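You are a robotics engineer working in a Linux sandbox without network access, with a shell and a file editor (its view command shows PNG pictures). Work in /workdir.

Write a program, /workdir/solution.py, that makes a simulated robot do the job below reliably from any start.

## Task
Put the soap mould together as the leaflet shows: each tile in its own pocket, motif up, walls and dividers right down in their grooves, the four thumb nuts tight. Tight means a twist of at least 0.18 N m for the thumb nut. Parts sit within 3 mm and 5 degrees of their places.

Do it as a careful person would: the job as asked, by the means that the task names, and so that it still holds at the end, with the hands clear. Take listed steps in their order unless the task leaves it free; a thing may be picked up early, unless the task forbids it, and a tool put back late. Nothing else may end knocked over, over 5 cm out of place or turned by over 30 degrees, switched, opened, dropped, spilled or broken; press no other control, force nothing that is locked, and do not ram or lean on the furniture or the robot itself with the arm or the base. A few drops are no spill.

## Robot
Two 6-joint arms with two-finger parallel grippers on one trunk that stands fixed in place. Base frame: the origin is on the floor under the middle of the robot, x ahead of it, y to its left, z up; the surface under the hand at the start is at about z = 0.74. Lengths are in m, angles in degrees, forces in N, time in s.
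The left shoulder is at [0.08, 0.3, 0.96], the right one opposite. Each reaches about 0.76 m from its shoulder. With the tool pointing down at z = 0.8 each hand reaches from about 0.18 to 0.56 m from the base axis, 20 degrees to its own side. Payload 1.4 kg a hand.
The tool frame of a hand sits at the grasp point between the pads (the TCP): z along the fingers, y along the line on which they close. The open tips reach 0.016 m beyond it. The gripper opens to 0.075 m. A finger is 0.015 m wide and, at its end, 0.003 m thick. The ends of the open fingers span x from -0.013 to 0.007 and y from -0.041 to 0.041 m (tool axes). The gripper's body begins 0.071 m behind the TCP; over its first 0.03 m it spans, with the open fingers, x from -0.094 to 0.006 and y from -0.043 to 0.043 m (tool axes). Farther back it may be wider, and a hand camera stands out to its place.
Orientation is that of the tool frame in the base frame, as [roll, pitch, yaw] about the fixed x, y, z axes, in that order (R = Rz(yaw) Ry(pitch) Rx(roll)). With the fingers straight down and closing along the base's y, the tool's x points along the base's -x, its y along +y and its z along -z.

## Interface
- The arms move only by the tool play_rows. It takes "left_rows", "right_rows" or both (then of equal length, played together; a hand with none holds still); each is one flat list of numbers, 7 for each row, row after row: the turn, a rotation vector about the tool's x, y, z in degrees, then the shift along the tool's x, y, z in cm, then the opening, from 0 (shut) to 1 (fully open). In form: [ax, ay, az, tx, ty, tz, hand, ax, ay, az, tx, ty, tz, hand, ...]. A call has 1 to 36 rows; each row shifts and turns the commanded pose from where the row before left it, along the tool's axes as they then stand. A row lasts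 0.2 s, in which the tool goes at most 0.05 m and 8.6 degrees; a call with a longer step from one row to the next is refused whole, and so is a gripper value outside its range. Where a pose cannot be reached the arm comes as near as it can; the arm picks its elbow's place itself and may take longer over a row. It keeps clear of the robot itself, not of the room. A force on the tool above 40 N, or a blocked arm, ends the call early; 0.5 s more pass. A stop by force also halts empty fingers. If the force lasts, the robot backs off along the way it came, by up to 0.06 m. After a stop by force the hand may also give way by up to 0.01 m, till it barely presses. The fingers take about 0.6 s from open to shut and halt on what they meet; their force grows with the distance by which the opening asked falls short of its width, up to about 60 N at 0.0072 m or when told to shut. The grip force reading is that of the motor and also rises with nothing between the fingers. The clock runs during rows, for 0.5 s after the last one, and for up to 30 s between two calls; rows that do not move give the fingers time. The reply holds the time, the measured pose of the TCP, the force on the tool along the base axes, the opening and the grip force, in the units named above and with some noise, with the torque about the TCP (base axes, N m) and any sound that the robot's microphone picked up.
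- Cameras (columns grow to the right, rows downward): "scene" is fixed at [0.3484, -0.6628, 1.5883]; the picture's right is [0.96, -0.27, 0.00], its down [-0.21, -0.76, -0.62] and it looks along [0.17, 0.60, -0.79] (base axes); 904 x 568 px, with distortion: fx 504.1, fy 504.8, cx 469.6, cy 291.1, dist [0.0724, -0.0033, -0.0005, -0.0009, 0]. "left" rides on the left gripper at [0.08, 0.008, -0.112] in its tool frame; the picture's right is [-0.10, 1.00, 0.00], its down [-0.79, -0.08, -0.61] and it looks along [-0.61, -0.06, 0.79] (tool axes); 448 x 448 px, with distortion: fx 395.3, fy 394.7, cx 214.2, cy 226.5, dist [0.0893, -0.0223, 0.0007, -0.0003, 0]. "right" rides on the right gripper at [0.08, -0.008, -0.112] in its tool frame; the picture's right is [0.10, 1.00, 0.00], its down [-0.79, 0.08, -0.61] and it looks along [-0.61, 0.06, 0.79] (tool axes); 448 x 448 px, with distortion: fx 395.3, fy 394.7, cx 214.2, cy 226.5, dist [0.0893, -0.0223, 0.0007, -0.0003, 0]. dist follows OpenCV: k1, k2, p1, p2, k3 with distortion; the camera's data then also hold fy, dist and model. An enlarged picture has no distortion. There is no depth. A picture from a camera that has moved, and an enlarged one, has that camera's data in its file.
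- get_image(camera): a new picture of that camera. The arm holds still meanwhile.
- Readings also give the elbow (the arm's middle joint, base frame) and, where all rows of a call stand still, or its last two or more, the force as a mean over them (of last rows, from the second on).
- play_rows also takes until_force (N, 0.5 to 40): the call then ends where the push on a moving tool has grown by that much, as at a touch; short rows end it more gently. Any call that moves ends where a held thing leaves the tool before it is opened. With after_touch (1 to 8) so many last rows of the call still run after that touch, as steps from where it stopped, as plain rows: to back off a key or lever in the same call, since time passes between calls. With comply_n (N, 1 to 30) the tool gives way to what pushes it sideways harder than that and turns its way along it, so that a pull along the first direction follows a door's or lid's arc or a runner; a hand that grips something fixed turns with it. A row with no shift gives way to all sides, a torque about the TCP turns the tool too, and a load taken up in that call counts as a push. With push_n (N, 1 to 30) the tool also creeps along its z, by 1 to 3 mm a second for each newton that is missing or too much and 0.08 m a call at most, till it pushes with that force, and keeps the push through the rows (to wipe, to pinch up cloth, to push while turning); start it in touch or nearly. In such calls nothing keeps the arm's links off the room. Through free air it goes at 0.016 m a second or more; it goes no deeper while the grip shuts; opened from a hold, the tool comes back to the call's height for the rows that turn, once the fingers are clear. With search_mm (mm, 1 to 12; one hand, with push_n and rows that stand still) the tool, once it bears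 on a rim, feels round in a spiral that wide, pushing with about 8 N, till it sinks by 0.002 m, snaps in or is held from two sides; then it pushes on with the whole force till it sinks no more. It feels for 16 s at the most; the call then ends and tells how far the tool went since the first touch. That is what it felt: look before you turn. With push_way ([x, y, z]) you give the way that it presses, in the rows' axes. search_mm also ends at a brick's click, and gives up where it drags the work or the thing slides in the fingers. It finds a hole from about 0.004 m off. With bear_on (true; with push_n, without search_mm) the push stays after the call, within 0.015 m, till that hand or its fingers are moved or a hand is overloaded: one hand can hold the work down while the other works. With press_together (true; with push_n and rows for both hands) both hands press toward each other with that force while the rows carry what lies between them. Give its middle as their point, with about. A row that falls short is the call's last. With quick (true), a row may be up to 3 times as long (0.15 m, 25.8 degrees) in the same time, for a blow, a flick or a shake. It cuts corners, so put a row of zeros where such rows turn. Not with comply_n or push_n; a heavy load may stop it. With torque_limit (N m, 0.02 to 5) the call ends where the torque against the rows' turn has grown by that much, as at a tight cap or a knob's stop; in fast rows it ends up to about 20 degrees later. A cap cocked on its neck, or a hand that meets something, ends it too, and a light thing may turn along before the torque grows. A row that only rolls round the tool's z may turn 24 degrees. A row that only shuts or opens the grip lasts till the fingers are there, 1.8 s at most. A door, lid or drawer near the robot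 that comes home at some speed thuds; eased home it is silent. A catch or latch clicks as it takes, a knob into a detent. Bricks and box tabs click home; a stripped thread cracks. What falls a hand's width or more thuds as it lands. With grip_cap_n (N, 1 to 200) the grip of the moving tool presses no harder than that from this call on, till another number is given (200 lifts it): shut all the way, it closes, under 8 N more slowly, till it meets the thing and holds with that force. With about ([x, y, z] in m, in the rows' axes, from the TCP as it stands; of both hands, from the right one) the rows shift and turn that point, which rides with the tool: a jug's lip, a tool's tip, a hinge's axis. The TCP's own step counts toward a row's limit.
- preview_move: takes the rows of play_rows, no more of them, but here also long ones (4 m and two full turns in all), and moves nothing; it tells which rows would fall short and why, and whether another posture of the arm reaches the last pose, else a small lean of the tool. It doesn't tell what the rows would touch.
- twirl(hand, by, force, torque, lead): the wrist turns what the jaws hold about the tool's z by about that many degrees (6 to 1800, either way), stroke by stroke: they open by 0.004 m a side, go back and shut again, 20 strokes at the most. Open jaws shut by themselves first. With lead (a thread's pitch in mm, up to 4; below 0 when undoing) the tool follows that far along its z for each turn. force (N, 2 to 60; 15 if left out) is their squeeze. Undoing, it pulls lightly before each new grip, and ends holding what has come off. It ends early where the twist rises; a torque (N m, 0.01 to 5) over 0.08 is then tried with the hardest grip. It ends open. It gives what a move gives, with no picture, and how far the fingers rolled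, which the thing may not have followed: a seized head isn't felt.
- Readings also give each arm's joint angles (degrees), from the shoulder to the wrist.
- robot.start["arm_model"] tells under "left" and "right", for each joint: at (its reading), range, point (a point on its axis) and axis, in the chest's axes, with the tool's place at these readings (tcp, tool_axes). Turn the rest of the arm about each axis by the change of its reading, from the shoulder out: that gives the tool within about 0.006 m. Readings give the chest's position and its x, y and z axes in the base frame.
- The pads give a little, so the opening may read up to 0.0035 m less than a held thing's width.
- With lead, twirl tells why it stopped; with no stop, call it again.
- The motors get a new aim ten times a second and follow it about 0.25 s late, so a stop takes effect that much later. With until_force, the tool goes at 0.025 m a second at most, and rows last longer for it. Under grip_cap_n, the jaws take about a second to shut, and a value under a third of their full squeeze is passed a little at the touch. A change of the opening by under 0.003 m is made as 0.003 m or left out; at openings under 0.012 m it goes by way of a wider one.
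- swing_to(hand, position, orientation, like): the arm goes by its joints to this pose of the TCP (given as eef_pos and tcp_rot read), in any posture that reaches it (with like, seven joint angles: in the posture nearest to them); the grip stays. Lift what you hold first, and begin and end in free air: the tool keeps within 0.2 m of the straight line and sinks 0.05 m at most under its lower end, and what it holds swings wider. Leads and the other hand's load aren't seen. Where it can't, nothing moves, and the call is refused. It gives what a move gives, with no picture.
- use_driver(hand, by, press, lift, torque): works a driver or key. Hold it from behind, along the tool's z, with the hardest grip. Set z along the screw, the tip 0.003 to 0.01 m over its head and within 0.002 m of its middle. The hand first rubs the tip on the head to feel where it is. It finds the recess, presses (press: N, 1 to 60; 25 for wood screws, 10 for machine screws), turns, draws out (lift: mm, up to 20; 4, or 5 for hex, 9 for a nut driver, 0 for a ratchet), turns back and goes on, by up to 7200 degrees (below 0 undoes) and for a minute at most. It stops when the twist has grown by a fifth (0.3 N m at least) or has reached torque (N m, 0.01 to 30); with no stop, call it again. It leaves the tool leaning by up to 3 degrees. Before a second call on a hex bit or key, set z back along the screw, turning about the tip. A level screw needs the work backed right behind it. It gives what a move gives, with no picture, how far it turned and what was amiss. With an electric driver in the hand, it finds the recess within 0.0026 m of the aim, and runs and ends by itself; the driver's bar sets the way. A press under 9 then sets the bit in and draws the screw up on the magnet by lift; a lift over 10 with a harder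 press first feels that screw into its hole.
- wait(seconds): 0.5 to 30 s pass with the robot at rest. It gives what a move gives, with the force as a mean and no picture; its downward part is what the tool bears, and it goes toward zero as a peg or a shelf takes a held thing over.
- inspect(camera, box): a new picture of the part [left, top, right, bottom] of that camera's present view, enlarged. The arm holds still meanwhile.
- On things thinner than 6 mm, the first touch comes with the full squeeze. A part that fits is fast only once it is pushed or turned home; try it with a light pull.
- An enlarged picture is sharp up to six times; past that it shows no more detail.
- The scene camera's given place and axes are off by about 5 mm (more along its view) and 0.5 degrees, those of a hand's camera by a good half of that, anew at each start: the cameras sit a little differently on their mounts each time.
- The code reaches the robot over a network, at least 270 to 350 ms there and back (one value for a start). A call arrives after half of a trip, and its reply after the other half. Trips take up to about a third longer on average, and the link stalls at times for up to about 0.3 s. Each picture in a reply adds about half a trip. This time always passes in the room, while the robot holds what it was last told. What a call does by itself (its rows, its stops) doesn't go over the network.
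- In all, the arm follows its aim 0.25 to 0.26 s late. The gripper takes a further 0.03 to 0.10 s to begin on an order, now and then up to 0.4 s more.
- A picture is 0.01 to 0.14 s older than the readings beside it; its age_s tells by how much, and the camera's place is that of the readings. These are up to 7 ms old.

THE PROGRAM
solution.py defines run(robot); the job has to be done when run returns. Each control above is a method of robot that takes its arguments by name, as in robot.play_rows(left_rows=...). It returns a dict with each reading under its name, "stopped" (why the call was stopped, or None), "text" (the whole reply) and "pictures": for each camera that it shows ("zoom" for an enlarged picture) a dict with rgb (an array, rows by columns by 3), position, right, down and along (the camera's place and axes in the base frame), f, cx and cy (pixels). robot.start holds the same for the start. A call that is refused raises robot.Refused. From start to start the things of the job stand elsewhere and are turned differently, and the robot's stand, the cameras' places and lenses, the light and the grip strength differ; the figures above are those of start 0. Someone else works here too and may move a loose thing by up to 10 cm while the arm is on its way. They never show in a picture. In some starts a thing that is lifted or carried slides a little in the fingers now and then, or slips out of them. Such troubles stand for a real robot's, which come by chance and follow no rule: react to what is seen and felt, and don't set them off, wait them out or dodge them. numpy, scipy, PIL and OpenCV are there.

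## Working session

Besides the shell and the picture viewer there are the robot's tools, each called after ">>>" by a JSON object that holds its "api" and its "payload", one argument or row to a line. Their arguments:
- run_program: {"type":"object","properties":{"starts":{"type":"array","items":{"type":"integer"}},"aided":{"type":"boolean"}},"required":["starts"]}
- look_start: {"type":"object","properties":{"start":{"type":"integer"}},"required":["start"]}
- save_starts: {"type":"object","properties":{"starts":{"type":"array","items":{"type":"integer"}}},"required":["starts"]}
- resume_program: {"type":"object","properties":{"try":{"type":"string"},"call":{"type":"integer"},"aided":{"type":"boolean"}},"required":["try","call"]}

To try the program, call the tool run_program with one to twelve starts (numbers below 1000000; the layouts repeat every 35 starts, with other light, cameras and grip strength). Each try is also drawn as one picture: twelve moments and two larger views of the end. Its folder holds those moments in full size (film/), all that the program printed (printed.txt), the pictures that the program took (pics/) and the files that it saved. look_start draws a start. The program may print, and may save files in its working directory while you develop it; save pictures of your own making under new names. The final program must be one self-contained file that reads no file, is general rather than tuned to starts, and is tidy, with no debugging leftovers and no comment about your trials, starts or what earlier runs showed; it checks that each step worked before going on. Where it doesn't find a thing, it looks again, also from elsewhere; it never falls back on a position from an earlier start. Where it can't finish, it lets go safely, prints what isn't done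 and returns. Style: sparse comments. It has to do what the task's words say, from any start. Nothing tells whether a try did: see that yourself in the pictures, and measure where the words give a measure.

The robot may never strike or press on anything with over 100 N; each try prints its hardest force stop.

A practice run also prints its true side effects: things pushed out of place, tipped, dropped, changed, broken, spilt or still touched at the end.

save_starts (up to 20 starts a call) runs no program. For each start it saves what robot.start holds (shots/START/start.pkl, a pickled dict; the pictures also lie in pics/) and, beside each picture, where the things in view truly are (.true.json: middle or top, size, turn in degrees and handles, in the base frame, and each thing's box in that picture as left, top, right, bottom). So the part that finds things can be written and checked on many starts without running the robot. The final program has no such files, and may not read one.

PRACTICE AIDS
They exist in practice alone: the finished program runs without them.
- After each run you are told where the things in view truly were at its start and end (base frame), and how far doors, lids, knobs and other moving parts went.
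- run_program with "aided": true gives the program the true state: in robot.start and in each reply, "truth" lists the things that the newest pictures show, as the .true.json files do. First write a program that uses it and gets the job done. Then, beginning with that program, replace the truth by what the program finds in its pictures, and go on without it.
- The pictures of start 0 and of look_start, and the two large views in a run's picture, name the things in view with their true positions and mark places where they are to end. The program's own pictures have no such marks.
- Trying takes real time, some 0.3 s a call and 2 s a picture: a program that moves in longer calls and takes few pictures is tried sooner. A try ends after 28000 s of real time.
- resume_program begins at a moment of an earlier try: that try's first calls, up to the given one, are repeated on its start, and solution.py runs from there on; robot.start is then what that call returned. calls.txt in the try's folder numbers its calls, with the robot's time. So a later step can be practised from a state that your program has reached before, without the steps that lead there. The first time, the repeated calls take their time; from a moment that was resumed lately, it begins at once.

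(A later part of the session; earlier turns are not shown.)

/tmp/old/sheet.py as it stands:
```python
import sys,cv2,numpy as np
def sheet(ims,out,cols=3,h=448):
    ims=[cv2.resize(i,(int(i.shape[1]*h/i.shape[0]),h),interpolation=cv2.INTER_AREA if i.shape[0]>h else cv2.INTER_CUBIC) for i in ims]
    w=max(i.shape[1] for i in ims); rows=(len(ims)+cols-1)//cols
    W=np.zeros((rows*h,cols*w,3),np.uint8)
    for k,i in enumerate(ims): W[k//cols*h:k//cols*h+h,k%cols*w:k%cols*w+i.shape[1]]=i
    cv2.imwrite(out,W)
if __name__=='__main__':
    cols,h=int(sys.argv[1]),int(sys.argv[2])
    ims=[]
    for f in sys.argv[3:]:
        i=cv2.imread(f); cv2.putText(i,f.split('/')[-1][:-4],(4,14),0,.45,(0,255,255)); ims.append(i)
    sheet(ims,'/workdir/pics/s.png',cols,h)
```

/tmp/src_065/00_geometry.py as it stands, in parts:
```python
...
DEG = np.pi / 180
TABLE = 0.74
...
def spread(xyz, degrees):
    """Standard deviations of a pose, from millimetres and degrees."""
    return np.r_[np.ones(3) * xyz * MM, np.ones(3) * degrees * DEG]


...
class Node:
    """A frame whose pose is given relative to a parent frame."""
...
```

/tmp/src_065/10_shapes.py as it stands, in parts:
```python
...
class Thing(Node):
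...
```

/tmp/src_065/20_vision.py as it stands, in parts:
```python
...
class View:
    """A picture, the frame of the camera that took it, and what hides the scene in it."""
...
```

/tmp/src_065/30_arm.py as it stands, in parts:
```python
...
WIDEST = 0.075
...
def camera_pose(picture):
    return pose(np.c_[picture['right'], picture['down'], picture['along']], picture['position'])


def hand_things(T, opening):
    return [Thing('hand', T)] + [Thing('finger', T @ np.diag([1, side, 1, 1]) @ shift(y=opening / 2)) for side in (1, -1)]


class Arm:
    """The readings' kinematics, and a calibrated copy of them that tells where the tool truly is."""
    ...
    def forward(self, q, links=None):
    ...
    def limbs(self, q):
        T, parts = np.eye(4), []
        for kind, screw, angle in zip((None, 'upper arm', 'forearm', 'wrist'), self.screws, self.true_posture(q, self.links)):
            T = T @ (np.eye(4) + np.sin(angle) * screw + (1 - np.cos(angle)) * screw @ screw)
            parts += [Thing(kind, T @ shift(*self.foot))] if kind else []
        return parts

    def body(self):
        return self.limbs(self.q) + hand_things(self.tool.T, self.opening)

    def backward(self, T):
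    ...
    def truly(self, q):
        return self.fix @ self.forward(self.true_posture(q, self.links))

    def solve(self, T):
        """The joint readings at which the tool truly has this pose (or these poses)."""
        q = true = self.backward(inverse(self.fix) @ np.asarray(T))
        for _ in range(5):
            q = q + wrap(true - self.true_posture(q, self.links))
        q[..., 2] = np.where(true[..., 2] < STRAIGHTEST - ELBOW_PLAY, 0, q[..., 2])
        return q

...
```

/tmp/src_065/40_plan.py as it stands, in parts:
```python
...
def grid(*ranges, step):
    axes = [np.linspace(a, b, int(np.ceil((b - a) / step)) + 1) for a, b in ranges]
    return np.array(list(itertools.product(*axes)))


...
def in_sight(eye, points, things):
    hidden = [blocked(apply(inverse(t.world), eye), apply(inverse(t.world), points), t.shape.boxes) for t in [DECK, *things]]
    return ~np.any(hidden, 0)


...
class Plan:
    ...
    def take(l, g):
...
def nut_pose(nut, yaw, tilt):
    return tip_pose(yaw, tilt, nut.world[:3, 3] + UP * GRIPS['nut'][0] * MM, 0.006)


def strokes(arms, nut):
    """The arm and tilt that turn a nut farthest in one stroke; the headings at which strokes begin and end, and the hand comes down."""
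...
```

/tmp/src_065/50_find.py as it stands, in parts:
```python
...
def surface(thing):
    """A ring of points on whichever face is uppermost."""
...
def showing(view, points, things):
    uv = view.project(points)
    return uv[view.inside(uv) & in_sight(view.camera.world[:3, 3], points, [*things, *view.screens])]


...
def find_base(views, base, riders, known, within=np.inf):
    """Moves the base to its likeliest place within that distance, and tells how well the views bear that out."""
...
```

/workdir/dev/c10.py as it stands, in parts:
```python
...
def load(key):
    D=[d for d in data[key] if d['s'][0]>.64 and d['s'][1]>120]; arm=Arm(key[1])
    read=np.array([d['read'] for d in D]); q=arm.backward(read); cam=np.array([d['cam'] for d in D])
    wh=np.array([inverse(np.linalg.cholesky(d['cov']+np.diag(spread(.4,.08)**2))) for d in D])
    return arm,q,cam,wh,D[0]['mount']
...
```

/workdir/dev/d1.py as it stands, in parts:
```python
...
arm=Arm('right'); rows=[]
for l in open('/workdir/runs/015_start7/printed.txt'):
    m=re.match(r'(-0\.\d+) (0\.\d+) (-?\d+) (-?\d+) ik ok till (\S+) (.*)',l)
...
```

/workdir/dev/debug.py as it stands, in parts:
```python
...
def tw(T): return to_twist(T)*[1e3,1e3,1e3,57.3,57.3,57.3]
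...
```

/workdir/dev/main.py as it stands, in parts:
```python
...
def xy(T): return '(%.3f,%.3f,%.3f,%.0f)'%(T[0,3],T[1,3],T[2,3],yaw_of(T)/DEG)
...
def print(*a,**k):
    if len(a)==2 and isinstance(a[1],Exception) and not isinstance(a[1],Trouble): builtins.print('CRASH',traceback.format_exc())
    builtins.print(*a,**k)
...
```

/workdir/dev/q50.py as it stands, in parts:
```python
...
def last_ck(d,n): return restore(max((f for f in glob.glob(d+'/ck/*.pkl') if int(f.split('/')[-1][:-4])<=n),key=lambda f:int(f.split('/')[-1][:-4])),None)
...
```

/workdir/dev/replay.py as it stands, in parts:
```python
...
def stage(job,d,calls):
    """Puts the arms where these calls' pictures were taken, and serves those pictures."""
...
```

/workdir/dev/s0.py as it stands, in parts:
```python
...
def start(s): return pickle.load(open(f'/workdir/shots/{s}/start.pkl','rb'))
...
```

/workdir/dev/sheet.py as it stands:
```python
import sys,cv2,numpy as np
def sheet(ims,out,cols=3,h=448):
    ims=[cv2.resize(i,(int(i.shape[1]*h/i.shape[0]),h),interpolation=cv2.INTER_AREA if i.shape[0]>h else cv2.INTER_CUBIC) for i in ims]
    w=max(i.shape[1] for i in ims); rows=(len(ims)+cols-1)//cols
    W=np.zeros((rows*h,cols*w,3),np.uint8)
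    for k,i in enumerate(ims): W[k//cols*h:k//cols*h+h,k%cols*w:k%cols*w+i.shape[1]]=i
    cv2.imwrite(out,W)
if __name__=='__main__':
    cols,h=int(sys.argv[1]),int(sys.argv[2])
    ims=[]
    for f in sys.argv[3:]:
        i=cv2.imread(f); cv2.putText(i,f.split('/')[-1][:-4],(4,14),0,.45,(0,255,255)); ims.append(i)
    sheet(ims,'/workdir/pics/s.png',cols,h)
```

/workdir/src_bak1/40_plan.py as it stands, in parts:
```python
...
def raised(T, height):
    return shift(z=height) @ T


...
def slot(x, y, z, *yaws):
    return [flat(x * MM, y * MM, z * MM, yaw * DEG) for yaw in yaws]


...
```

View /workdir/pics/s.png

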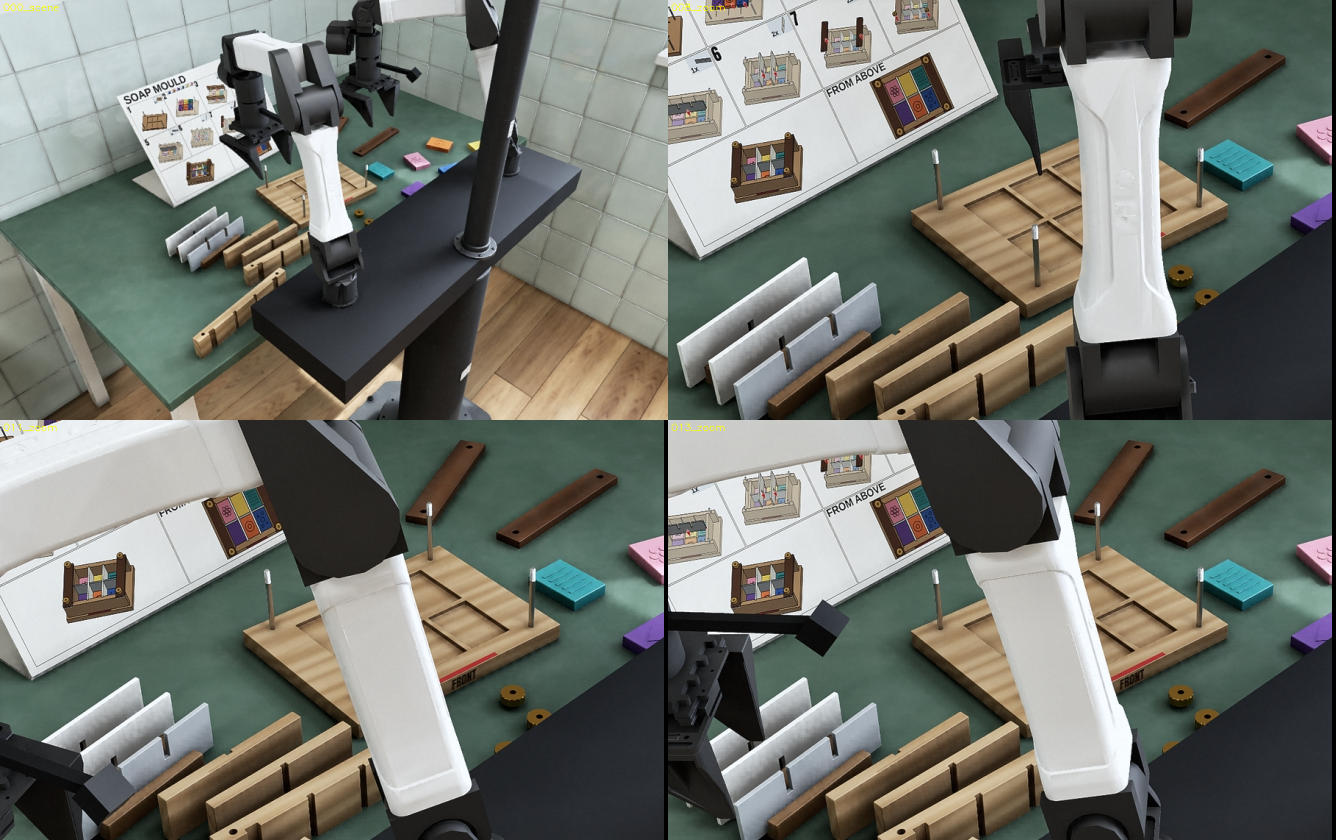

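```bash
cd /workdir && sed -n 1,122p src/30_arm.py; grep -n -A62 '^def apart' src/40_plan.py | cut -d- -f2-
```

```text
# ---------------------------------------------------------------- the arms

LIMITS = np.array([(-148, 173), (-88, 118), (2, 175), (-88, 88), (2, 178), (-118, 118)]) * DEG
STRAIGHTEST, ELBOW_PLAY = 26 * DEG, 8.5 * DEG
SLACK = np.array([0.7, 0.6, 0.8, 1.2, 1.6, 1.5]) * DEG
WIDEST = 0.075


class Trouble(Exception):
    """A step did not work."""


def camera_pose(picture):
    return pose(np.c_[picture['right'], picture['down'], picture['along']], picture['position'])


def hand_things(T, opening):
    return [Thing('hand', T)] + [Thing('finger', T @ np.diag([1, side, 1, 1]) @ shift(y=opening / 2)) for side in (1, -1)]


class Arm:
    """The readings' kinematics, and a calibrated copy of them that tells where the tool truly is."""

    def __init__(self, name):
        self.name, self.side = name, 1 if name == 'left' else -1
        s = self.side
        self.foot = np.array([0.06, 0.3 * s, 0.96])
        self.pivots = self.foot + [(0, 0, 0), (0.02, 0, 0), (0.02, 0, 0.264), (-0.04, 0, 0.509), (-0.04, 0, 0.583),
                                   (-0.04, 0, 0.583), (0.004, -0.1663 * s, 0.583)]
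        self.axes = np.array([(0, 0, -s), (0, 1, 0), (0, 1, 0), (0, 1, 0), (-s, 0, 0), (0, 1, 0)], float)
        self.home = pose(np.array([(1, 0, 0), (0, 0, -s), (0, s, 0)]), self.pivots[6])
        self.screws = np.zeros((6, 4, 4))
        for screw, axis, pivot in zip(self.screws, self.axes, self.pivots):
            screw[:3, :3], screw[:3, 3] = np.cross(np.eye(3), axis), np.cross(pivot, axis)
        along = unit(np.array([-0.6092, -0.0596 * s, 0.7908]))
        right = unit(np.cross(along, UP))
        self.tool = Node(np.eye(4))
        self.camera = Node(pose(np.c_[right, np.cross(along, right), along], (0.08, 0.0078 * s, -0.112)), self.tool)
        self.q = self.read = self.aim = self.aimed = self.opening = self.held = self.way = self.width = None
        self.asked, self.tries = WIDEST, 0
        self.forget()

    def forget(self):
        self.sightings, self.flaws, self.doubt, self.fix = [], np.zeros(48), np.eye(48), np.eye(4)
        self.links = self.flawed_links(self.flaws)

    def flawed_links(self, flaws):
        """Each link is a little out of shape, and each joint reads off."""
        twists = flaws[:42].reshape(7, 6) * np.vstack([spread(10, 0.4), [spread(0.8, 0.15)] * 5, spread(1.5, 0.3)])
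        twists[:6, 3:] += self.axes * (flaws[42:] * (0.7, 0.7, 1, 3, 2, 2) * DEG)[:, None]
        twists[:2, 4] += np.array([-0.7, 0.8]) * DEG
        return [shift(*p) @ from_twist(x) @ shift(*-p) for p, x in zip(self.pivots, twists)]

    def forward(self, q, links=None):
        q = np.asarray(q)[..., None, None]
        T = np.eye(4)
        for i, screw in enumerate(self.screws):
            if links:
                T = T @ links[i]
            T = T @ (np.eye(4) + np.sin(q[..., i, :, :]) * screw + (1 - np.cos(q[..., i, :, :])) * screw @ screw)
        return (T @ links[6] if links else T) @ self.home

    def limbs(self, q):
        T, parts = np.eye(4), []
        for kind, screw, angle in zip((None, 'upper arm', 'forearm', 'wrist'), self.screws, self.true_posture(q, self.links)):
            T = T @ (np.eye(4) + np.sin(angle) * screw + (1 - np.cos(angle)) * screw @ screw)
            parts += [Thing(kind, T @ shift(*self.foot))] if kind else []
        return parts

    def body(self):
        return self.limbs(self.q) + hand_things(self.tool.T, self.opening)

    def backward(self, T):
        x, z = T[..., :3, 0], T[..., :3, 2]
        wrist = T[..., :3, 3] - 0.1663 * z - 0.044 * x - self.foot
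        out = unit(wrist * (1, 1, 0))
        dot = lambda a, b: (a * b).sum(-1)
        pitch = np.arctan2(dot(z, out), z[..., 2]) % (2 * np.pi)
        level = out * np.cos(pitch)[..., None] - UP * np.sin(pitch)[..., None]
        r, h = dot(wrist, out) - 0.02 - 0.074 * np.sin(pitch), wrist[..., 2] - 0.074 * np.cos(pitch)
        upper, fore = 0.264, np.hypot(0.06, 0.245)
        bend = np.arccos(np.clip((r * r + h * h - upper ** 2 - fore ** 2) / (2 * upper * fore), -1, 1))
        q2 = np.arctan2(r, h) - np.arctan2(fore * np.sin(bend), upper + fore * np.cos(bend))
        q3 = bend + np.arctan2(0.06, 0.245)
        return np.stack([-self.side * np.arctan2(out[..., 1], out[..., 0]), q2, q3, pitch - q2 - q3,
                         np.arccos(np.clip(-self.side * dot(z, np.cross(UP, out)), -1, 1)),
                         -self.side * np.arctan2(dot(np.cross(level, x), z), dot(level, x))], -1)

    def true_posture(self, q, links):
        """The wrist sags, and the elbow is never farther from its reading than its play."""
        sagged, pitch = np.array(q), np.sum(q[..., 1:4], -1)
        sagged[..., 3] += 0.8 * DEG * np.sin(pitch)
        sagged[..., 4] -= 0.5 * DEG * np.cos(pitch) * np.cos(q[..., 4])
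        true = self.backward(self.forward(sagged, links))
        excess = np.clip(true[..., 2], q[..., 2] - ELBOW_PLAY, q[..., 2] + ELBOW_PLAY) - true[..., 2]
        return true + excess[..., None] * (0, -0.49, 1, -0.51, 0, 0)

    def truly(self, q):
        return self.fix @ self.forward(self.true_posture(q, self.links))

    def solve(self, T):
        """The joint readings at which the tool truly has this pose (or these poses)."""
        q = true = self.backward(inverse(self.fix) @ np.asarray(T))
        for _ in range(5):
            q = q + wrap(true - self.true_posture(q, self.links))
        q[..., 2] = np.where(true[..., 2] < STRAIGHTEST - ELBOW_PLAY, 0, q[..., 2])
        return q

    def ease(self, q):
        """How far the posture is from the nearest joint limit and from the stretched arm."""
        return np.minimum(np.minimum(q - LIMITS[:, 0], LIMITS[:, 1] - q).min(-1) - 2 * DEG, q[..., 2] - STRAIGHTEST)

    def first_reached(self, poses):
        return poses[np.minimum(self.ease(self.solve(poses)), -3 * DEG).argmax()]

    def pivoted(self):
        """How far the part in the hand has turned between the pads."""
        return gap(self.held.T @ self.way.grasp, np.eye(4))[1]

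    def take(self, read):
        self.read = read
        self.tool.T = self.truly(self.q) @ inverse(self.forward(self.q)) @ read
64:def apart(some, others):
    """The least room between the limbs of two arms."""
    return min(box_distance(apply(inverse(b.world) @ a.world, LIMB_POINTS[a.kind]), b.shape.boxes).min() for a in some for b in others)


def in_sight(eye, points, things):
    hidden = [blocked(apply(inverse(t.world), eye), apply(inverse(t.world), points), t.shape.boxes) for t in [DECK, *things]]
    return ~np.any(hidden, 0)


def viewpoints(arm, target, distances, slopes=(25, 85), count=3000):
    """Postures from which the hand's camera sees the target over the fingers, with the directions that it looks in."""
    azimuth, slope, roll = RNG.uniform((-np.pi, slopes[0] * DEG, -np.pi), (np.pi, slopes[1] * DEG, np.pi), (count, 3)).T
    ways = np.c_[np.cos(azimuth) * np.cos(slope), np.sin(azimuth) * np.cos(slope), -np.sin(slope)]
    level = unit(np.cross(ways, UP))
    right = level * np.cos(roll)[:, None] + np.cross(ways, level) * np.sin(roll)[:, None]
    C = np.tile(np.eye(4), (count, 1, 1))
    C[:, :3] = np.stack([right, np.cross(ways, right), ways, target - ways * RNG.uniform(*distances, (count, 1))], -1)
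    poses = C @ pose(turn((-0.2, 0, 0))) @ inverse(arm.camera.T)
    postures = arm.solve(poses)
    good = (arm.ease(postures) > 4 * DEG) & (poses[:, 0, 3] > 0.22) & (poses[:, 2, 2] < -0.3)
    return postures[good], ways[good]


def overlooks(arm, targets, distances):
    """Postures for looking at any of the targets from well above everything."""
    postures = viewpoints(arm, RNG.choice(targets, 12000), distances, (40, 88), 12000)[0]
    poses = arm.truly(postures)
    extremes = poses @ np.array([(0, 0, 0.016, 1), (0.1, 0, -0.11, 1), (-0.096, 0, -0.047, 1), (-0.044, 0, -0.2, 1)]).T
    x, y, z = np.moveaxis(extremes[:, :3], 1, 0)
    return postures[(z.min(1) > TABLE + 0.135) & (x.max(1) < 0.64) & (abs(y * arm.side - 0.21).max(1) < 0.38) & (poses[:, 0, 3] > 0.24)]


CELLS = grid((0.2, 0.9), (-0.66, 0.66), (TABLE + 0.01,) * 2, step=0.03)
CELLS = CELLS[np.hypot(CELLS[:, 0] - 0.06, abs(CELLS[:, 1]) - 0.3) < 0.85]


def coverage(cameras):
    """How well each hand camera's pose sees each cell of the table."""
    rows = []
    for C in cameras:
        x, y, z = apply(inverse(C), CELLS).T
        inside = (abs(x) < 0.5 * z) & (y > -0.52 * z) & (y < z * np.where(abs(x) < 0.2 * z, 0.3, -0.12))
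        sight = C[:3, 3] - CELLS
        rows.append(np.minimum(0.4 * sight[:, 2] / (sight ** 2).sum(1), 1) * inside * in_sight(C[:3, 3], CELLS, []))
    return np.array(rows).reshape(-1, len(CELLS))


def lifted(arm, q, height, aside=0j):
    """A posture with the tool at least that high and that far aside, leaning outwards as far as the reach asks for."""
    T = arm.truly(q)
    if T[2, 3] >= height and not aside:
        return q
    T[:3, 3] += aside.real, aside.imag, max(height - T[2, 3], 0)
    across = np.cross(unit((T[:3, 3] - arm.foot) * (1, 1, 0)), UP)
    leans = np.r_[0:60:3, -3:-30:-3] * DEG
    postures = arm.solve([about(T[:3, 3], across * lean) @ T for lean in leans])
    return postures[(np.minimum(arm.ease(postures), min(arm.ease(q), 3 * DEG)) - 0.02 * abs(leans)).argmax()]


def lookout(arm, T, opening, things):
    """A free pose near this one that the arm reaches, and from which the robot's deck does not hide what is under the hand."""
    spot, out = np.r_[T[0, 3] - 0.03, T[1, 3], TABLE], unit((T[:3, 3] - arm.foot) * (1, 1, 0))
```

```bash
cd /workdir && sed -n 126,215p src/40_plan.py; grep -n -i "upper arm\|forearm\|'wrist'\|'hand'\|'deck'" src/10_shapes.py | cut -c1-260; awk '$1>=647 && $1<=662' runs/065_start256/calls.txt | cut -c1-220
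```

```text
    spot, out = np.r_[T[0, 3] - 0.03, T[1, 3], TABLE], unit((T[:3, 3] - arm.foot) * (1, 1, 0))
    leans = [np.array([0, a, 0]) for a in range(0, 31, 5)] + [np.cross(out, UP) * a for a in (2, 4, 7, 10)]
    poses = np.array([raised(about(T[:3, 3], lean * DEG) @ T, rise) for rise in (0, 0.025, 0.05) for lean in sorted(leans, key=np.linalg.norm)])
    room = lambda pose_: clearance(pose_, hand_points(opening), things, 0.008)
    for pose_, ease in zip(poses, arm.ease(arm.solve(poses))):
        if ease > 0 and in_sight((pose_ @ arm.camera.T)[:3, 3], spot[None], [])[0] and min(map(room, line(T, pose_, 0.02))) > room(T) - 0.002:
            return pose_
    return T


def low_road(arm, goal, things, outline):
    """Postures that take a nut, which rolls far if it falls, just over the table and away from its edges to where it has to rise."""
    cloud, poses = hand_points(arm.opening, arm.held), arm.truly(np.linspace(arm.q, goal, 9))
    start = raised(poses[0], TABLE + SKIM - apply(poses[0], cloud[:, :3])[:, 2].min())
    climb, whole = max(poses[-1, 2, 3] - start[2, 3], 0), np.unwrap([yaw_of(T @ inverse(start)) for T in poses])[-1]
    if gap(start, poses[0])[0] > 0.015 or (poses[-1] @ inverse(start))[2, 2] < 0.95:
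        return []
    first, last, count = planar(start)[0], planar(poses[-1])[0], 1500
    scatter = lambda *radii: RNG.uniform(*radii, count) * np.exp(2j * np.pi * RNG.random(count))
    foot = last + ((first - last) * RNG.random(count) ** 2 + scatter(0.05, 0.22)) * (climb > 0.02)
    spots = np.c_[np.full(count, first), (first + foot) / 2 + scatter(0, 0.2), foot, foot, np.full(count, last)]
    yaws = whole * np.c_[np.zeros(count), np.sort(np.minimum(RNG.uniform(0, 1.5, (count, 2)), 1))[:, (0, 1, 1)], np.ones(count)]
    spots[0, :4], yaws[0, :4] = first, 0
    exposure = 0.1 + np.exp((outline.real.min() - spots.real) / 0.1)
    lengths = abs(np.diff(spots)) + 0.1 * abs(np.diff(yaws)) + (0, 0, climb, 0)
    risk = (lengths * (exposure[:, 1:] + exposure[:, :-1])) @ (2 * SKIM + climb * np.array([0, 0, 0.5, 1]))
    room = clearance(start, cloud, things)
    free = lambda poses: all(clearance(T, cloud, things) > min(SKIM, room + 0.25 * gap(T, start)[0]) - 0.002 for T in poses)
    for i in itertools.takewhile(bool, np.argsort(risk)):
        bends = [flat(spot.real, spot.imag, 0, yaw) @ shift(-first.real, -first.imag) @ start for spot, yaw in zip(spots[i, 1:3], yaws[i, 1:3])]
        if free(bends):
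            way = line(start, bends[0], 0.015, 8 * DEG) + line(*bends, 0.015, 8 * DEG)
            postures = arm.solve(way)
            if arm.ease(postures).min() > 0 and abs(np.diff(postures, axis=0, prepend=[arm.q])).max() < 20 * DEG and free(RNG.permutation(way)):
                return list(postures)
    return []


def route(arm, start, goal, things):
    """Postures that lead to the goal over everything; what is carried stays low, if need be by a detour."""
    cloud, ends = hand_points(max(arm.asked, arm.opening), arm.held), arm.truly(np.array([start, goal]))
    if gap(*ends)[0] < 0.015 and abs(goal - start).max() < 10 * DEG:
        return [goal]
    rooms, best = [clearance(T, cloud, things) for T in ends], (np.inf, [goal])
    detours = np.r_[0, np.outer((0.05, 0.1), np.exp(1j * np.pi / 4 * np.arange(8))).ravel()[:16 * bool(arm.held)]]
    for height, aside in itertools.product((0.05, 0.065, 0.08, 0.1, 0.125, 0.15, 0.18, 0.21, 0.25), detours):
        cost = least = height + 0.25 * abs(aside)
        if least < best[0]:
            up, down = (lifted(arm, q, TABLE + height) for q in (start, goal))
            middle = lifted(arm, (up + down) / 2, 0, aside)
            x, y = arm.truly(middle)[:2, 3]
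            if aside and (arm.ease(middle) < 0 or not 0.24 < x < 0.6 or abs(y) > 0.52):
                continue
            way = [start, up, middle, down, goal]
            fine = [np.linspace(a, b, int(abs(b - a) @ (0.5, 0.5, 0.4, 0.3, 0.3, 0.2) / 0.012) + 2) for a, b in zip(way, way[1:])]
            for T in RNG.permutation(arm.truly(np.vstack(fine))):
                wanted = min(0.015, *(room + 0.25 * gap(T, end)[0] - 0.002 for room, end in zip(rooms, ends)))
                cost = max(cost, least + (20 if arm.held else 80) * (wanted - clearance(T, cloud, things, 0.015)))
                if cost > best[0]:
                    break
            else:
                best = cost, [q for q, last in zip(way[1:], way) if abs(q - last).max() > 1e-6]
    return best[1]


# ---------------------------------------------------------------- taking parts and giving them to their places

# For each kind: the fingertips' height over its underside, their places along it, and how far the tool may lean across it.
GRIPS = {'tile': (7, (0, 8, 16), 0), 'long wall': (29, (0, 14, 45, 60), 24), 'end wall': (31, (0, 15, 30), 20),
         'long divider': (33, (0, 14, 45), 4), 'cross divider': (33, (18, 32, 45), 4), 'bar': (2, (0, 15, 30, 50), 0),
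         'nut': (3.2, (0,), 0)}
# How far a part travels straight down into its place.
ENTRY = {'tile': 0.0054, 'long wall': 0.071, 'end wall': 0.05, 'long divider': 0.05, 'cross divider': 0.05, 'bar': 0.021,
         'nut': 0.0046}
HOVER, SKIM = 0.03, 0.011
TIPS = corners([(-0.005, 0.0065), (-0.0024, 0.0024), (0.0155, 0.0155)])


def tip_pose(yaw, tilt, point, depth=0.0):
    """The tool's pose with the fingers, that far up from their tips, over a point and their lowest corner at its height."""
    T = downward(yaw, tilt)
    T[:3, 3] = np.array(point) - np.r_[apply(T, TIPS.mean(0) - UP * depth)[:2], apply(T, TIPS)[:, 2].min()]
    return T


def nut_rest(incline):
    """A nut's pose over the origin when its axis leans by this angle."""
    T = pose(turn((incline, 0, 0)))
    return inverse(stance(Thing('nut', T))[0]) @ T

158:    'deck': Shape((0, 0, 0), [(-200, 176, -465, 465, 50, 126), (-20, 120, 235, 365, 126, 330), (-20, 120, -365, -235, 126, 330)]),
159:    'upper arm': Shape((0, 0, 0), [(-30, 70, -55, 55, -50, 310)]),
160:    'forearm': Shape((0, 0, 0), [(-85, 75, -60, 60, 215, 340), (-85, 10, -50, 50, 340, 550)]),
161:    'wrist': Shape((0, 0, 0), [(-85, 5, -50, 50, 470, 625), (-145, -85, -36, 36, 545, 620)]),
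162:    'hand': Shape((0, 0, 0), [(-86, -2, -42, 42, -210, -100), (-97, 8, -55, 55, -100, -55), (0, 100, -22, 22, -142, -106)]),
178:DECK = Thing('deck', shift(z=TABLE))
647 1134.8 s get_image
648 1139.6 s play_rows
649 1141.2 s play_rows
650 1141.5 s get_image
651 1143.6 s play_rows
652 1148.8 s play_rows
653 1152.0 s play_rows
654 1152.3 s get_image
655 1153.8 s play_rows
656 1154.9 s play_rows
657 1156.2 s play_rows
658 1157.2 s play_rows
659 1158.2 s play_rows
660 1160.4 s play_rows
661 1167.0 s play_rows
662 1168.0 s play_rows
```

```bash
cd /workdir && ls runs/065_start256/film; python dev/sheet.py 3 448 runs/065_start256/fits/0650_follow_nut.jpg runs/065_start256/fits/0654_follow_nut.jpg $(ls runs/065_start256/film/* | tail -3)
```

```text
00_0s.png
01_47s.png
02_75s.png
03_120s.png
04_203s.png
05_293s.png
06_368s.png
07_520s.png
08_721s.png
09_945s.png
10_1052s.png
11_1183s.png
```

View /workdir/pics/s.png

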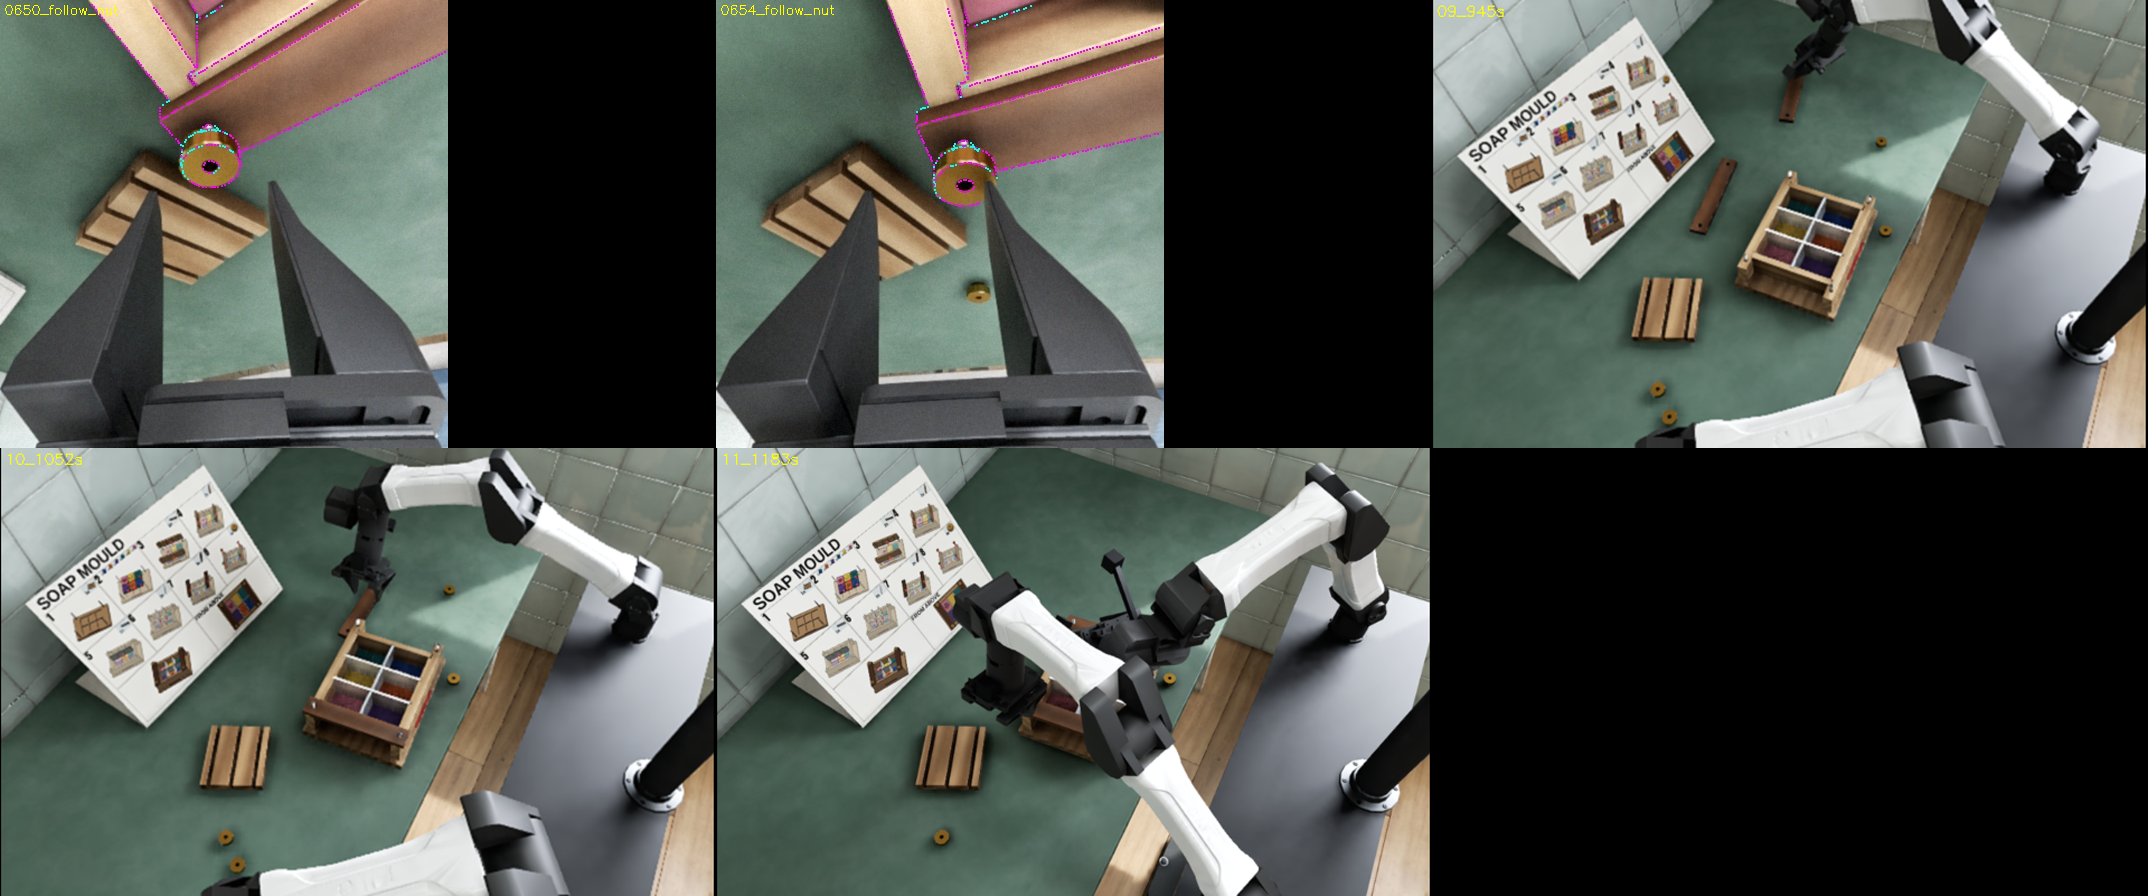

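```bash
cd /workdir && grep -H "out of reach" runs/0[4-6]*/printed.txt | grep -v "meet the other" | sed 's/printed.txt//; s/approached as far as the arm can//; s/(1 is at the shoulder)//g; s/joints allow a turn about the tool.s z of//' | cut -c6-230 | head -30; echo; grep -H -c "meet the other" runs/0[4-6]*/printed.txt | grep -v ":0"; grep -H "do not get round\|has caught" runs/0[4-6]*/printed.txt | grep '!!' | cut -c1-120
```

```text
040_start70/:[85 210s] TEXT ["left hand out of reach, : row 1 (row 1: the arm can't take that pose from this posture; short by 0.0 m and 3.0 degrees)", "left : [140.0, -100.0]", "right joints allow a turn about the tool's z o
040_start76/:[218 434s] TEXT ["right hand out of reach, : row 1 (row 1: the arm can't take that pose from this posture; short by 0.0 m and 3.0 degrees)", "left : [160.0, -80.0]", "right joints allow a turn about the tool's z 
040_start84/:[14 29s] TEXT ["left hand out of reach, : row 21 (row 21: the arm would meet the robot's body; short by 0.004 m and 6.0 degrees)", "left : [70.0, 0.0]"]
040_start84/:[119 244s] TEXT ["left hand out of reach, : row 1 (row 1: the arm can't take that pose from this posture; short by 0.0 m and 4.0 degrees)", "left : [130.0, -110.0]", "right joints allow a turn about the tool's z 
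040_start90/:[569 1140s] TEXT ['left hand out of reach, : row 1 (row 1: joint 4 at its end ; short by 0.013 m and 0.0 degrees)', "left : [0.0, 0.0]", 'stops so far: 3, the hardest at 46 N']
040_start90/:[570 1141s] TEXT ['left hand out of reach, : row 1 (row 1: joint 4 at its end ; short by 0.013 m and 0.0 degrees)', "left : [0.0, 0.0]", 'stops so far: 3, the hardest at 46 N']
040_start90/:[571 1142s] TEXT ['left hand out of reach, : row 1 (row 1: joint 4 at its end ; short by 0.013 m and 0.0 degrees)', "left : [0.0, 0.0]", 'stops so far: 3, the hardest at 46 N']
040_start90/:[572 1143s] TEXT ['left hand out of reach, : row 1 (row 1: joint 4 at its end ; short by 0.013 m and 0.0 degrees)', "left : [0.0, 0.0]", 'stops so far: 3, the hardest at 46 N']
040_start90/:[573 1144s] TEXT ['left hand out of reach, : row 1 (row 1: joint 4 at its end ; short by 0.014 m and 0.0 degrees)', "left : [0.0, 0.0]", 'stops so far: 3, the hardest at 46 N']
040_start90/:[574 1144s] TEXT ['left hand out of reach, : row 1 (row 1: joint 4 at its end ; short by 0.013 m and 0.0 degrees)', "left : [0.0, 0.0]", 'stops so far: 3, the hardest at 46 N']
040_start90/:[575 1145s] TEXT ['left hand out of reach, : row 1 (row 1: joint 4 at its end ; short by 0.013 m and 0.0 degrees)', "left : [0.0, 0.0]", 'stops so far: 3, the hardest at 46 N']
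040_start90/:[576 1146s] TEXT ['left hand out of reach, : row 1 (row 1: joint 4 at its end ; short by 0.013 m and 0.0 degrees)', "left : [0.0, 0.0]", 'stops so far: 3, the hardest at 46 N']
040_start90/:[577 1147s] TEXT ['left hand out of reach, : row 1 (row 1: joint 4 at its end ; short by 0.013 m and 0.0 degrees)', "left : [0.0, 0.0]", 'stops so far: 3, the hardest at 46 N']
040_start90/:[578 1148s] TEXT ['left hand out of reach, : row 1 (row 1: joint 4 at its end ; short by 0.026 m and 3.0 degrees)', "left : [0.0, 0.0]", 'stops so far: 3, the hardest at 46 N']
040_start90/:[580 1151s] TEXT ['left hand out of reach, : row 1 (row 1: joint 4 at its end ; short by 0.013 m and 0.0 degrees)', "left : [0.0, 0.0]", 'stops so far: 3, the hardest at 46 N']
040_start90/:[581 1151s] TEXT ['left hand out of reach, : row 1 (row 1: joint 4 at its end ; short by 0.014 m and 0.0 degrees)', "left : [0.0, 0.0]", 'stops so far: 3, the hardest at 46 N']
040_start90/:[582 1152s] TEXT ['left hand out of reach, : row 1 (row 1: joint 4 at its end ; short by 0.013 m and 0.0 degrees)', "left : [0.0, 0.0]", 'stops so far: 3, the hardest at 46 N']
040_start90/:[583 1153s] TEXT ['left hand out of reach, : row 1 (row 1: joint 4 at its end ; short by 0.026 m and 4.0 degrees)', "left : [0.0, 0.0]", 'stops so far: 3, the hardest at 46 N']
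040_start90/:[585 1156s] TEXT ['left hand out of reach, : row 1 (row 1: joint 4 at its end ; short by 0.014 m and 0.0 degrees)', "left : [0.0, 0.0]", 'stops so far: 3, the hardest at 46 N']
040_start90/:[586 1156s] TEXT ['left hand out of reach, : row 1 (row 1: joint 4 at its end ; short by 0.013 m and 0.0 degrees)', "left : [0.0, 0.0]", 'stops so far: 3, the hardest at 46 N']
040_start90/:[587 1157s] TEXT ['left hand out of reach, : row 1 (row 1: joint 4 at its end ; short by 0.013 m and 0.0 degrees)', "left : [0.0, 0.0]", 'stops so far: 3, the hardest at 46 N']
040_start90/:[588 1158s] TEXT ['left hand out of reach, : row 1 (row 1: joint 4 at its end ; short by 0.013 m and 0.0 degrees)', "left : [0.0, 0.0]", 'stops so far: 3, the hardest at 46 N']
040_start90/:[589 1159s] TEXT ['left hand out of reach, : row 1 (row 1: joint 4 at its end ; short by 0.014 m and 0.0 degrees)', "left : [0.0, 0.0]", 'stops so far: 3, the hardest at 46 N']
040_start90/:[590 1160s] TEXT ['left hand out of reach, : row 1 (row 1: joint 4 at its end ; short by 0.013 m and 0.0 degrees)', "left : [0.0, 0.0]", 'stops so far: 3, the hardest at 46 N']
040_start90/:[591 1161s] TEXT ['left hand out of reach, : row 1 (row 1: joint 4 at its end ; short by 0.028 m and 6.0 degrees)', "left : [0.0, 0.0]", 'stops so far: 3, the hardest at 46 N']
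040_start90/:[593 1163s] TEXT ['left hand out of reach, : row 1 (row 1: joint 4 at its end ; short by 0.014 m and 0.0 degrees)', "left : [0.0, 0.0]", 'stops so far: 3, the hardest at 46 N']
040_start90/:[594 1164s] TEXT ['left hand out of reach, : row 1 (row 1: joint 4 at its end ; short by 0.013 m and 0.0 degrees)', "left : [0.0, 0.0]", 'stops so far: 3, the hardest at 46 N']
040_start90/:[595 1165s] TEXT ['left hand out of reach, : row 1 (row 1: joint 4 at its end ; short by 0.013 m and 0.0 degrees)', "left : [0.0, 0.0]", 'stops so far: 3, the hardest at 46 N']
040_start90/:[596 1166s] TEXT ['left hand out of reach, : row 1 (row 1: joint 4 at its end ; short by 0.013 m and 0.0 degrees)', "left : [0.0, 0.0]", 'stops so far: 3, the hardest at 46 N']
040_start90/:[597 1167s] TEXT ['left hand out of reach, : row 1 (row 1: joint 4 at its end ; short by 0.013 m and 0.0 degrees)', "left : [0.0, 0.0]", 'stops so far: 3, the hardest at 46 N']

runs/041_start110/printed.txt:5
runs/041_start76/printed.txt:9
runs/065_start256/printed.txt:16
runs/052_start206/printed.txt:[956 2380s] !! in tighten the fingers do not get round the nut
runs/052_start206/printed.txt:[978 2450s] !! in tighten the fingers do not get round the nut
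runs/052_start209/printed.txt:[1124 3035s] !! in tighten the fingers do not get round the nut
runs/065_start256/printed.txt:[656 1198s] !! in tighten the fingers do not get round the nut
```

```bash
cd /workdir && grep -n -A22 '^def strokes' src/40_plan.py | tail -9; cd dev && cat > q61.py <<'EOF'
from q50 import *
d='/workdir/runs/065_start256'
job=last_ck(d,647); slot=[s for s in job.steps[-1] if s.part][0]; nut=slot.part
arm,tilt,first,last,entry=strokes(job.rig.arms,nut); print(arm.name,np.array([tilt,first,last,entry])/DEG,xy(nut.world))
print('flaws',(arm.flaws[42:]*(0.7,0.7,1,3,2,2)).round(1), 'fix',tw(arm.fix))
for y in [entry,*np.linspace(first,last,9)]:
    print('%.0f'%(y/DEG),*[(arm.solve(raised(nut_pose(nut,y,tilt),h))/DEG).round(0) for h in (0,.012,.03)], (arm.backward(nut_pose(nut,y,tilt))[2]/DEG).round(1))
for n in (650,654):
    a,=stage(job,d,[n]); print(n,(a.q/DEG).round(1),xy(a.tool.T),xy(a.read))
EOF
python q61.py
```

```text
431-                options.append((worth, arm, tilt, yaws[run[0]], yaws[run[-1]], yaws[entry]))
432-    if not options:
433-        raise Trouble('no hand can turn a nut there')
434-    return max(options, key=lambda option: option[0])[1:]
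435-
436-
437-# ---------------------------------------------------------------- moving things about on the table (places are complex numbers)
438-
439-def planar(T):
left [  15.     80.96 -129.04   68.96] (0.522,0.094,0.826,34)
flaws [ 0.5  0.5  0.3  4.7 -0.1  0. ] fix [-13.43   0.09   6.25  -0.01   0.74   0.08]
69 [ 25.  58.  46.  71. 105.  94.] [ 25.  58.  43.  74. 105.  94.] [ 25.  60.  35.  80. 105.  94.] 38.1
81 [ 25.  60.  41.  77. 105. 107.] [ 25.  61.  36.  80. 105. 107.] [ 25.  71.   0.  94. 105. 107.] 33.0
55 [ 25.  55.  52.  65. 105.  80.] [ 25.  55.  49.  68. 105.  80.] [ 25.  56.  43.  72. 105.  80.] 43.2
28 [ 25.  51.  59.  55. 102.  53.] [ 25.  51.  56.  57. 102.  53.] [ 25.  51.  52.  62. 102.  53.] 50.2
2 [25. 49. 63. 48. 97. 26.] [25. 49. 61. 51. 97. 26.] [25. 49. 57. 55. 97. 26.] 54.3
-24 [25. 49. 64. 46. 90.  1.] [25. 48. 62. 49. 90.  1.] [25. 48. 58. 53. 90.  1.] 55.7
-50 [ 24.  49.  63.  48.  84. -25.] [ 24.  49.  61.  51.  84. -25.] [ 24.  49.  57.  55.  84. -25.] 54.3
-77 [ 24.  51.  59.  55.  78. -51.] [ 24.  51.  56.  57.  78. -51.] [ 24.  51.  52.  61.  78. -51.] 50.2
-103 [ 24.  55.  52.  64.  75. -78.] [ 24.  55.  49.  67.  75. -78.] [ 24.  56.  43.  72.  75. -78.] 43.2
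-129 [  24.   60.   41.   76.   76. -105.] [  24.   61.   37.   80.   76. -105.] [  24.   70.    0.   94.   76. -105.] 33.0
650 [ 24.6  60.6  34.3  80.1 104.5  93.6] (0.524,0.091,0.874,-111) (0.535,0.081,0.883,-110)
654 [ 24.6  64.4  30.   81.5 105.2 106.4] (0.536,0.089,0.861,-98) (0.549,0.079,0.871,-97)
```

```bash
cd /workdir/dev && cat > q62.py <<'EOF'
from replay import *
d='/workdir/runs/065_start255'
def pic(f):
    p=json.load(open(f[:-3]+'json')); p['rgb']=cv2.imread(f)[...,::-1].copy(); return p
L,R=Arm('left'),Arm('right')
S=camera_pose(pic(d+'/pics/000_scene.png')); print(S[:3,3])
points=grid((0.32, 0.68), (-0.17, 0.17), (TABLE, TABLE), step=0.04)
rest=lambda o,l: np.array([-o,l,104-l,76,90,-2*max(o-40,0)])*DEG
seen=lambda q: in_sight(S[:3,3],points,L.limbs(q)+hand_things(L.truly(q),WIDEST)).mean()
for l in (10,45): print(l,[(o,round(seen(rest(o,l)),2)) for o in (80,60,40,15,-10,-40)])
order=sorted((40, 60, 80, 15, -10, -40), key=lambda a: abs(a - 40) / 400 - seen(rest(a,10)))
for o,f in zip(order,sorted(glob.glob(d+'/pics/*zoom.png'))):
    for a,q in ((L,rest(o,10)),(R,rest(40,10))): a.q=q; a.opening=WIDEST; a.take(a.forward(q))
    p=pic(f); view=View(p,Node(camera_pose(p)),L.body()+R.body(),spread((3,3,12),.3)); b=Thing('base',np.eye(4))
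    v=find_base([view],b,[],[]); print(o,'%.2f'%v,xy(b.T),len(showing(view,surface(b),[])))
print('all layouts')
for s in range(35):
    S=camera_pose(pickle.load(open(f'/workdir/shots/{s}/start.pkl','rb'))['pictures']['scene']); L=Arm('left' if S[1,3]>0 else 'right')
    print(s,S[:3,3],[round(max(seen(rest(o,10)) for o in (80,60,40,15,-10,-40)),2),round(max(seen(rest(o,45)) for o in (40,15,-10,-40)),2)],end='; ')
EOF
python q62.py | sed 's/np.float64//g'; sed -n 428,431p ../src/40_plan.py
```

```text
[-0.45  0.84  1.63]
10 [(80, (0.16)), (60, (0.33)), (40, (0.25)), (15, (0.26)), (-10, (0.35)), (-40, (0.51))]
45 [(80, (0.48)), (60, (0.41)), (40, (0.31)), (15, (0.23)), (-10, (0.29)), (-40, (0.53))]
-40 0.84 (0.455,-0.012,0.740,-96) 8
60 0.00 (0.219,0.257,0.740,-4) 3
40 0.00 (0.219,0.259,0.740,-4) 3
-10 0.00 (0.218,0.244,0.740,-4) 4
15 0.00 (0.219,0.258,0.740,-4) 3
80 0.00 (0.219,0.257,0.740,-4) 3
all layouts
0 [ 0.35 -0.66  1.59] [(1.0), (1.0)]; 1 [0.15 0.39 1.7 ] [(1.0), (1.0)]; 2 [ 0.22 -0.66  1.58] [(1.0), (0.89)]; 3 [ 0.29 -0.6   1.74] [(1.0), (1.0)]; 4 [0.14 0.74 1.51] [(1.0), (0.96)]; 5 [-0.04 -0.82  1.44] [(0.99), (0.95)]; 6 [-0.13 -0.88  1.44] [(0.94), (0.89)]; 7 [0.05 0.17 2.23] [(1.0), (1.0)]; 8 [ 0.09 -0.8   1.65] [(1.0), (0.9)]; 9 [ 0.08 -0.8   1.58] [(1.0), (0.94)]; 10 [0.14 0.18 1.91] [(1.0), (1.0)]; 11 [0.42 0.83 1.52] [(1.0), (0.98)]; 12 [0.07 0.67 1.44] [(0.95), (0.93)]; 13 [0.24 0.67 1.7 ] [(1.0), (0.97)]; 14 [-0.02  0.67  2.01] [(1.0), (1.0)]; 15 [0.35 0.8  1.4 ] [(1.0), (1.0)]; 16 [ 0.06 -0.8   1.6 ] [(1.0), (0.92)]; 17 [0.37 0.66 1.64] [(1.0), (1.0)]; 18 [ 0.03 -0.63  2.03] [(1.0), (1.0)]; 19 [0.02 0.83 1.22] [(1.0), (1.0)]; 20 [-0.11  1.36  1.76] [(1.0), (0.99)]; 21 [0.33 0.82 1.49] [(1.0), (0.99)]; 22 [-0.42  0.86  2.19] [(0.74), (0.89)]; 23 [-0.28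  0.63  1.87] [(0.72), (0.96)]; 24 [0.19 0.8  1.43] [(1.0), (0.99)]; 25 [0.2  0.57 1.68] [(1.0), (0.99)]; 26 [0.34 0.83 1.46] [(1.0), (0.99)]; 27 [ 0.28 -0.08  1.89] [(1.0), (1.0)]; 28 [0.05 1.13 1.61] [(1.0), (0.99)]; 29 [0.28 0.65 1.64] [(1.0), (0.97)]; 30 [0.09 0.77 1.42] [(0.99), (0.98)]; 31 [-0.52  0.75  2.06] [(0.63), (0.89)]; 32 [0.04 1.13 1.69] [(1.0), (0.99)]; 33 [-0.46  1.04  2.02] [(0.64), (0.62)]; 34 [0.11 0.73 1.51] [(1.0), (0.95)];             entry = max(run[:len(run) // 2 + 1], key=lambda i: min(over[i], 5 * DEG))
            if fine and len(run) > 10 and over[entry] > -2 * DEG:
                worth = 3 * DEG * len(run) - 1.5 * tilt + 6 * bend + 0.3 * whim(nut)
                options.append((worth, arm, tilt, yaws[run[0]], yaws[run[-1]], yaws[entry]))
```

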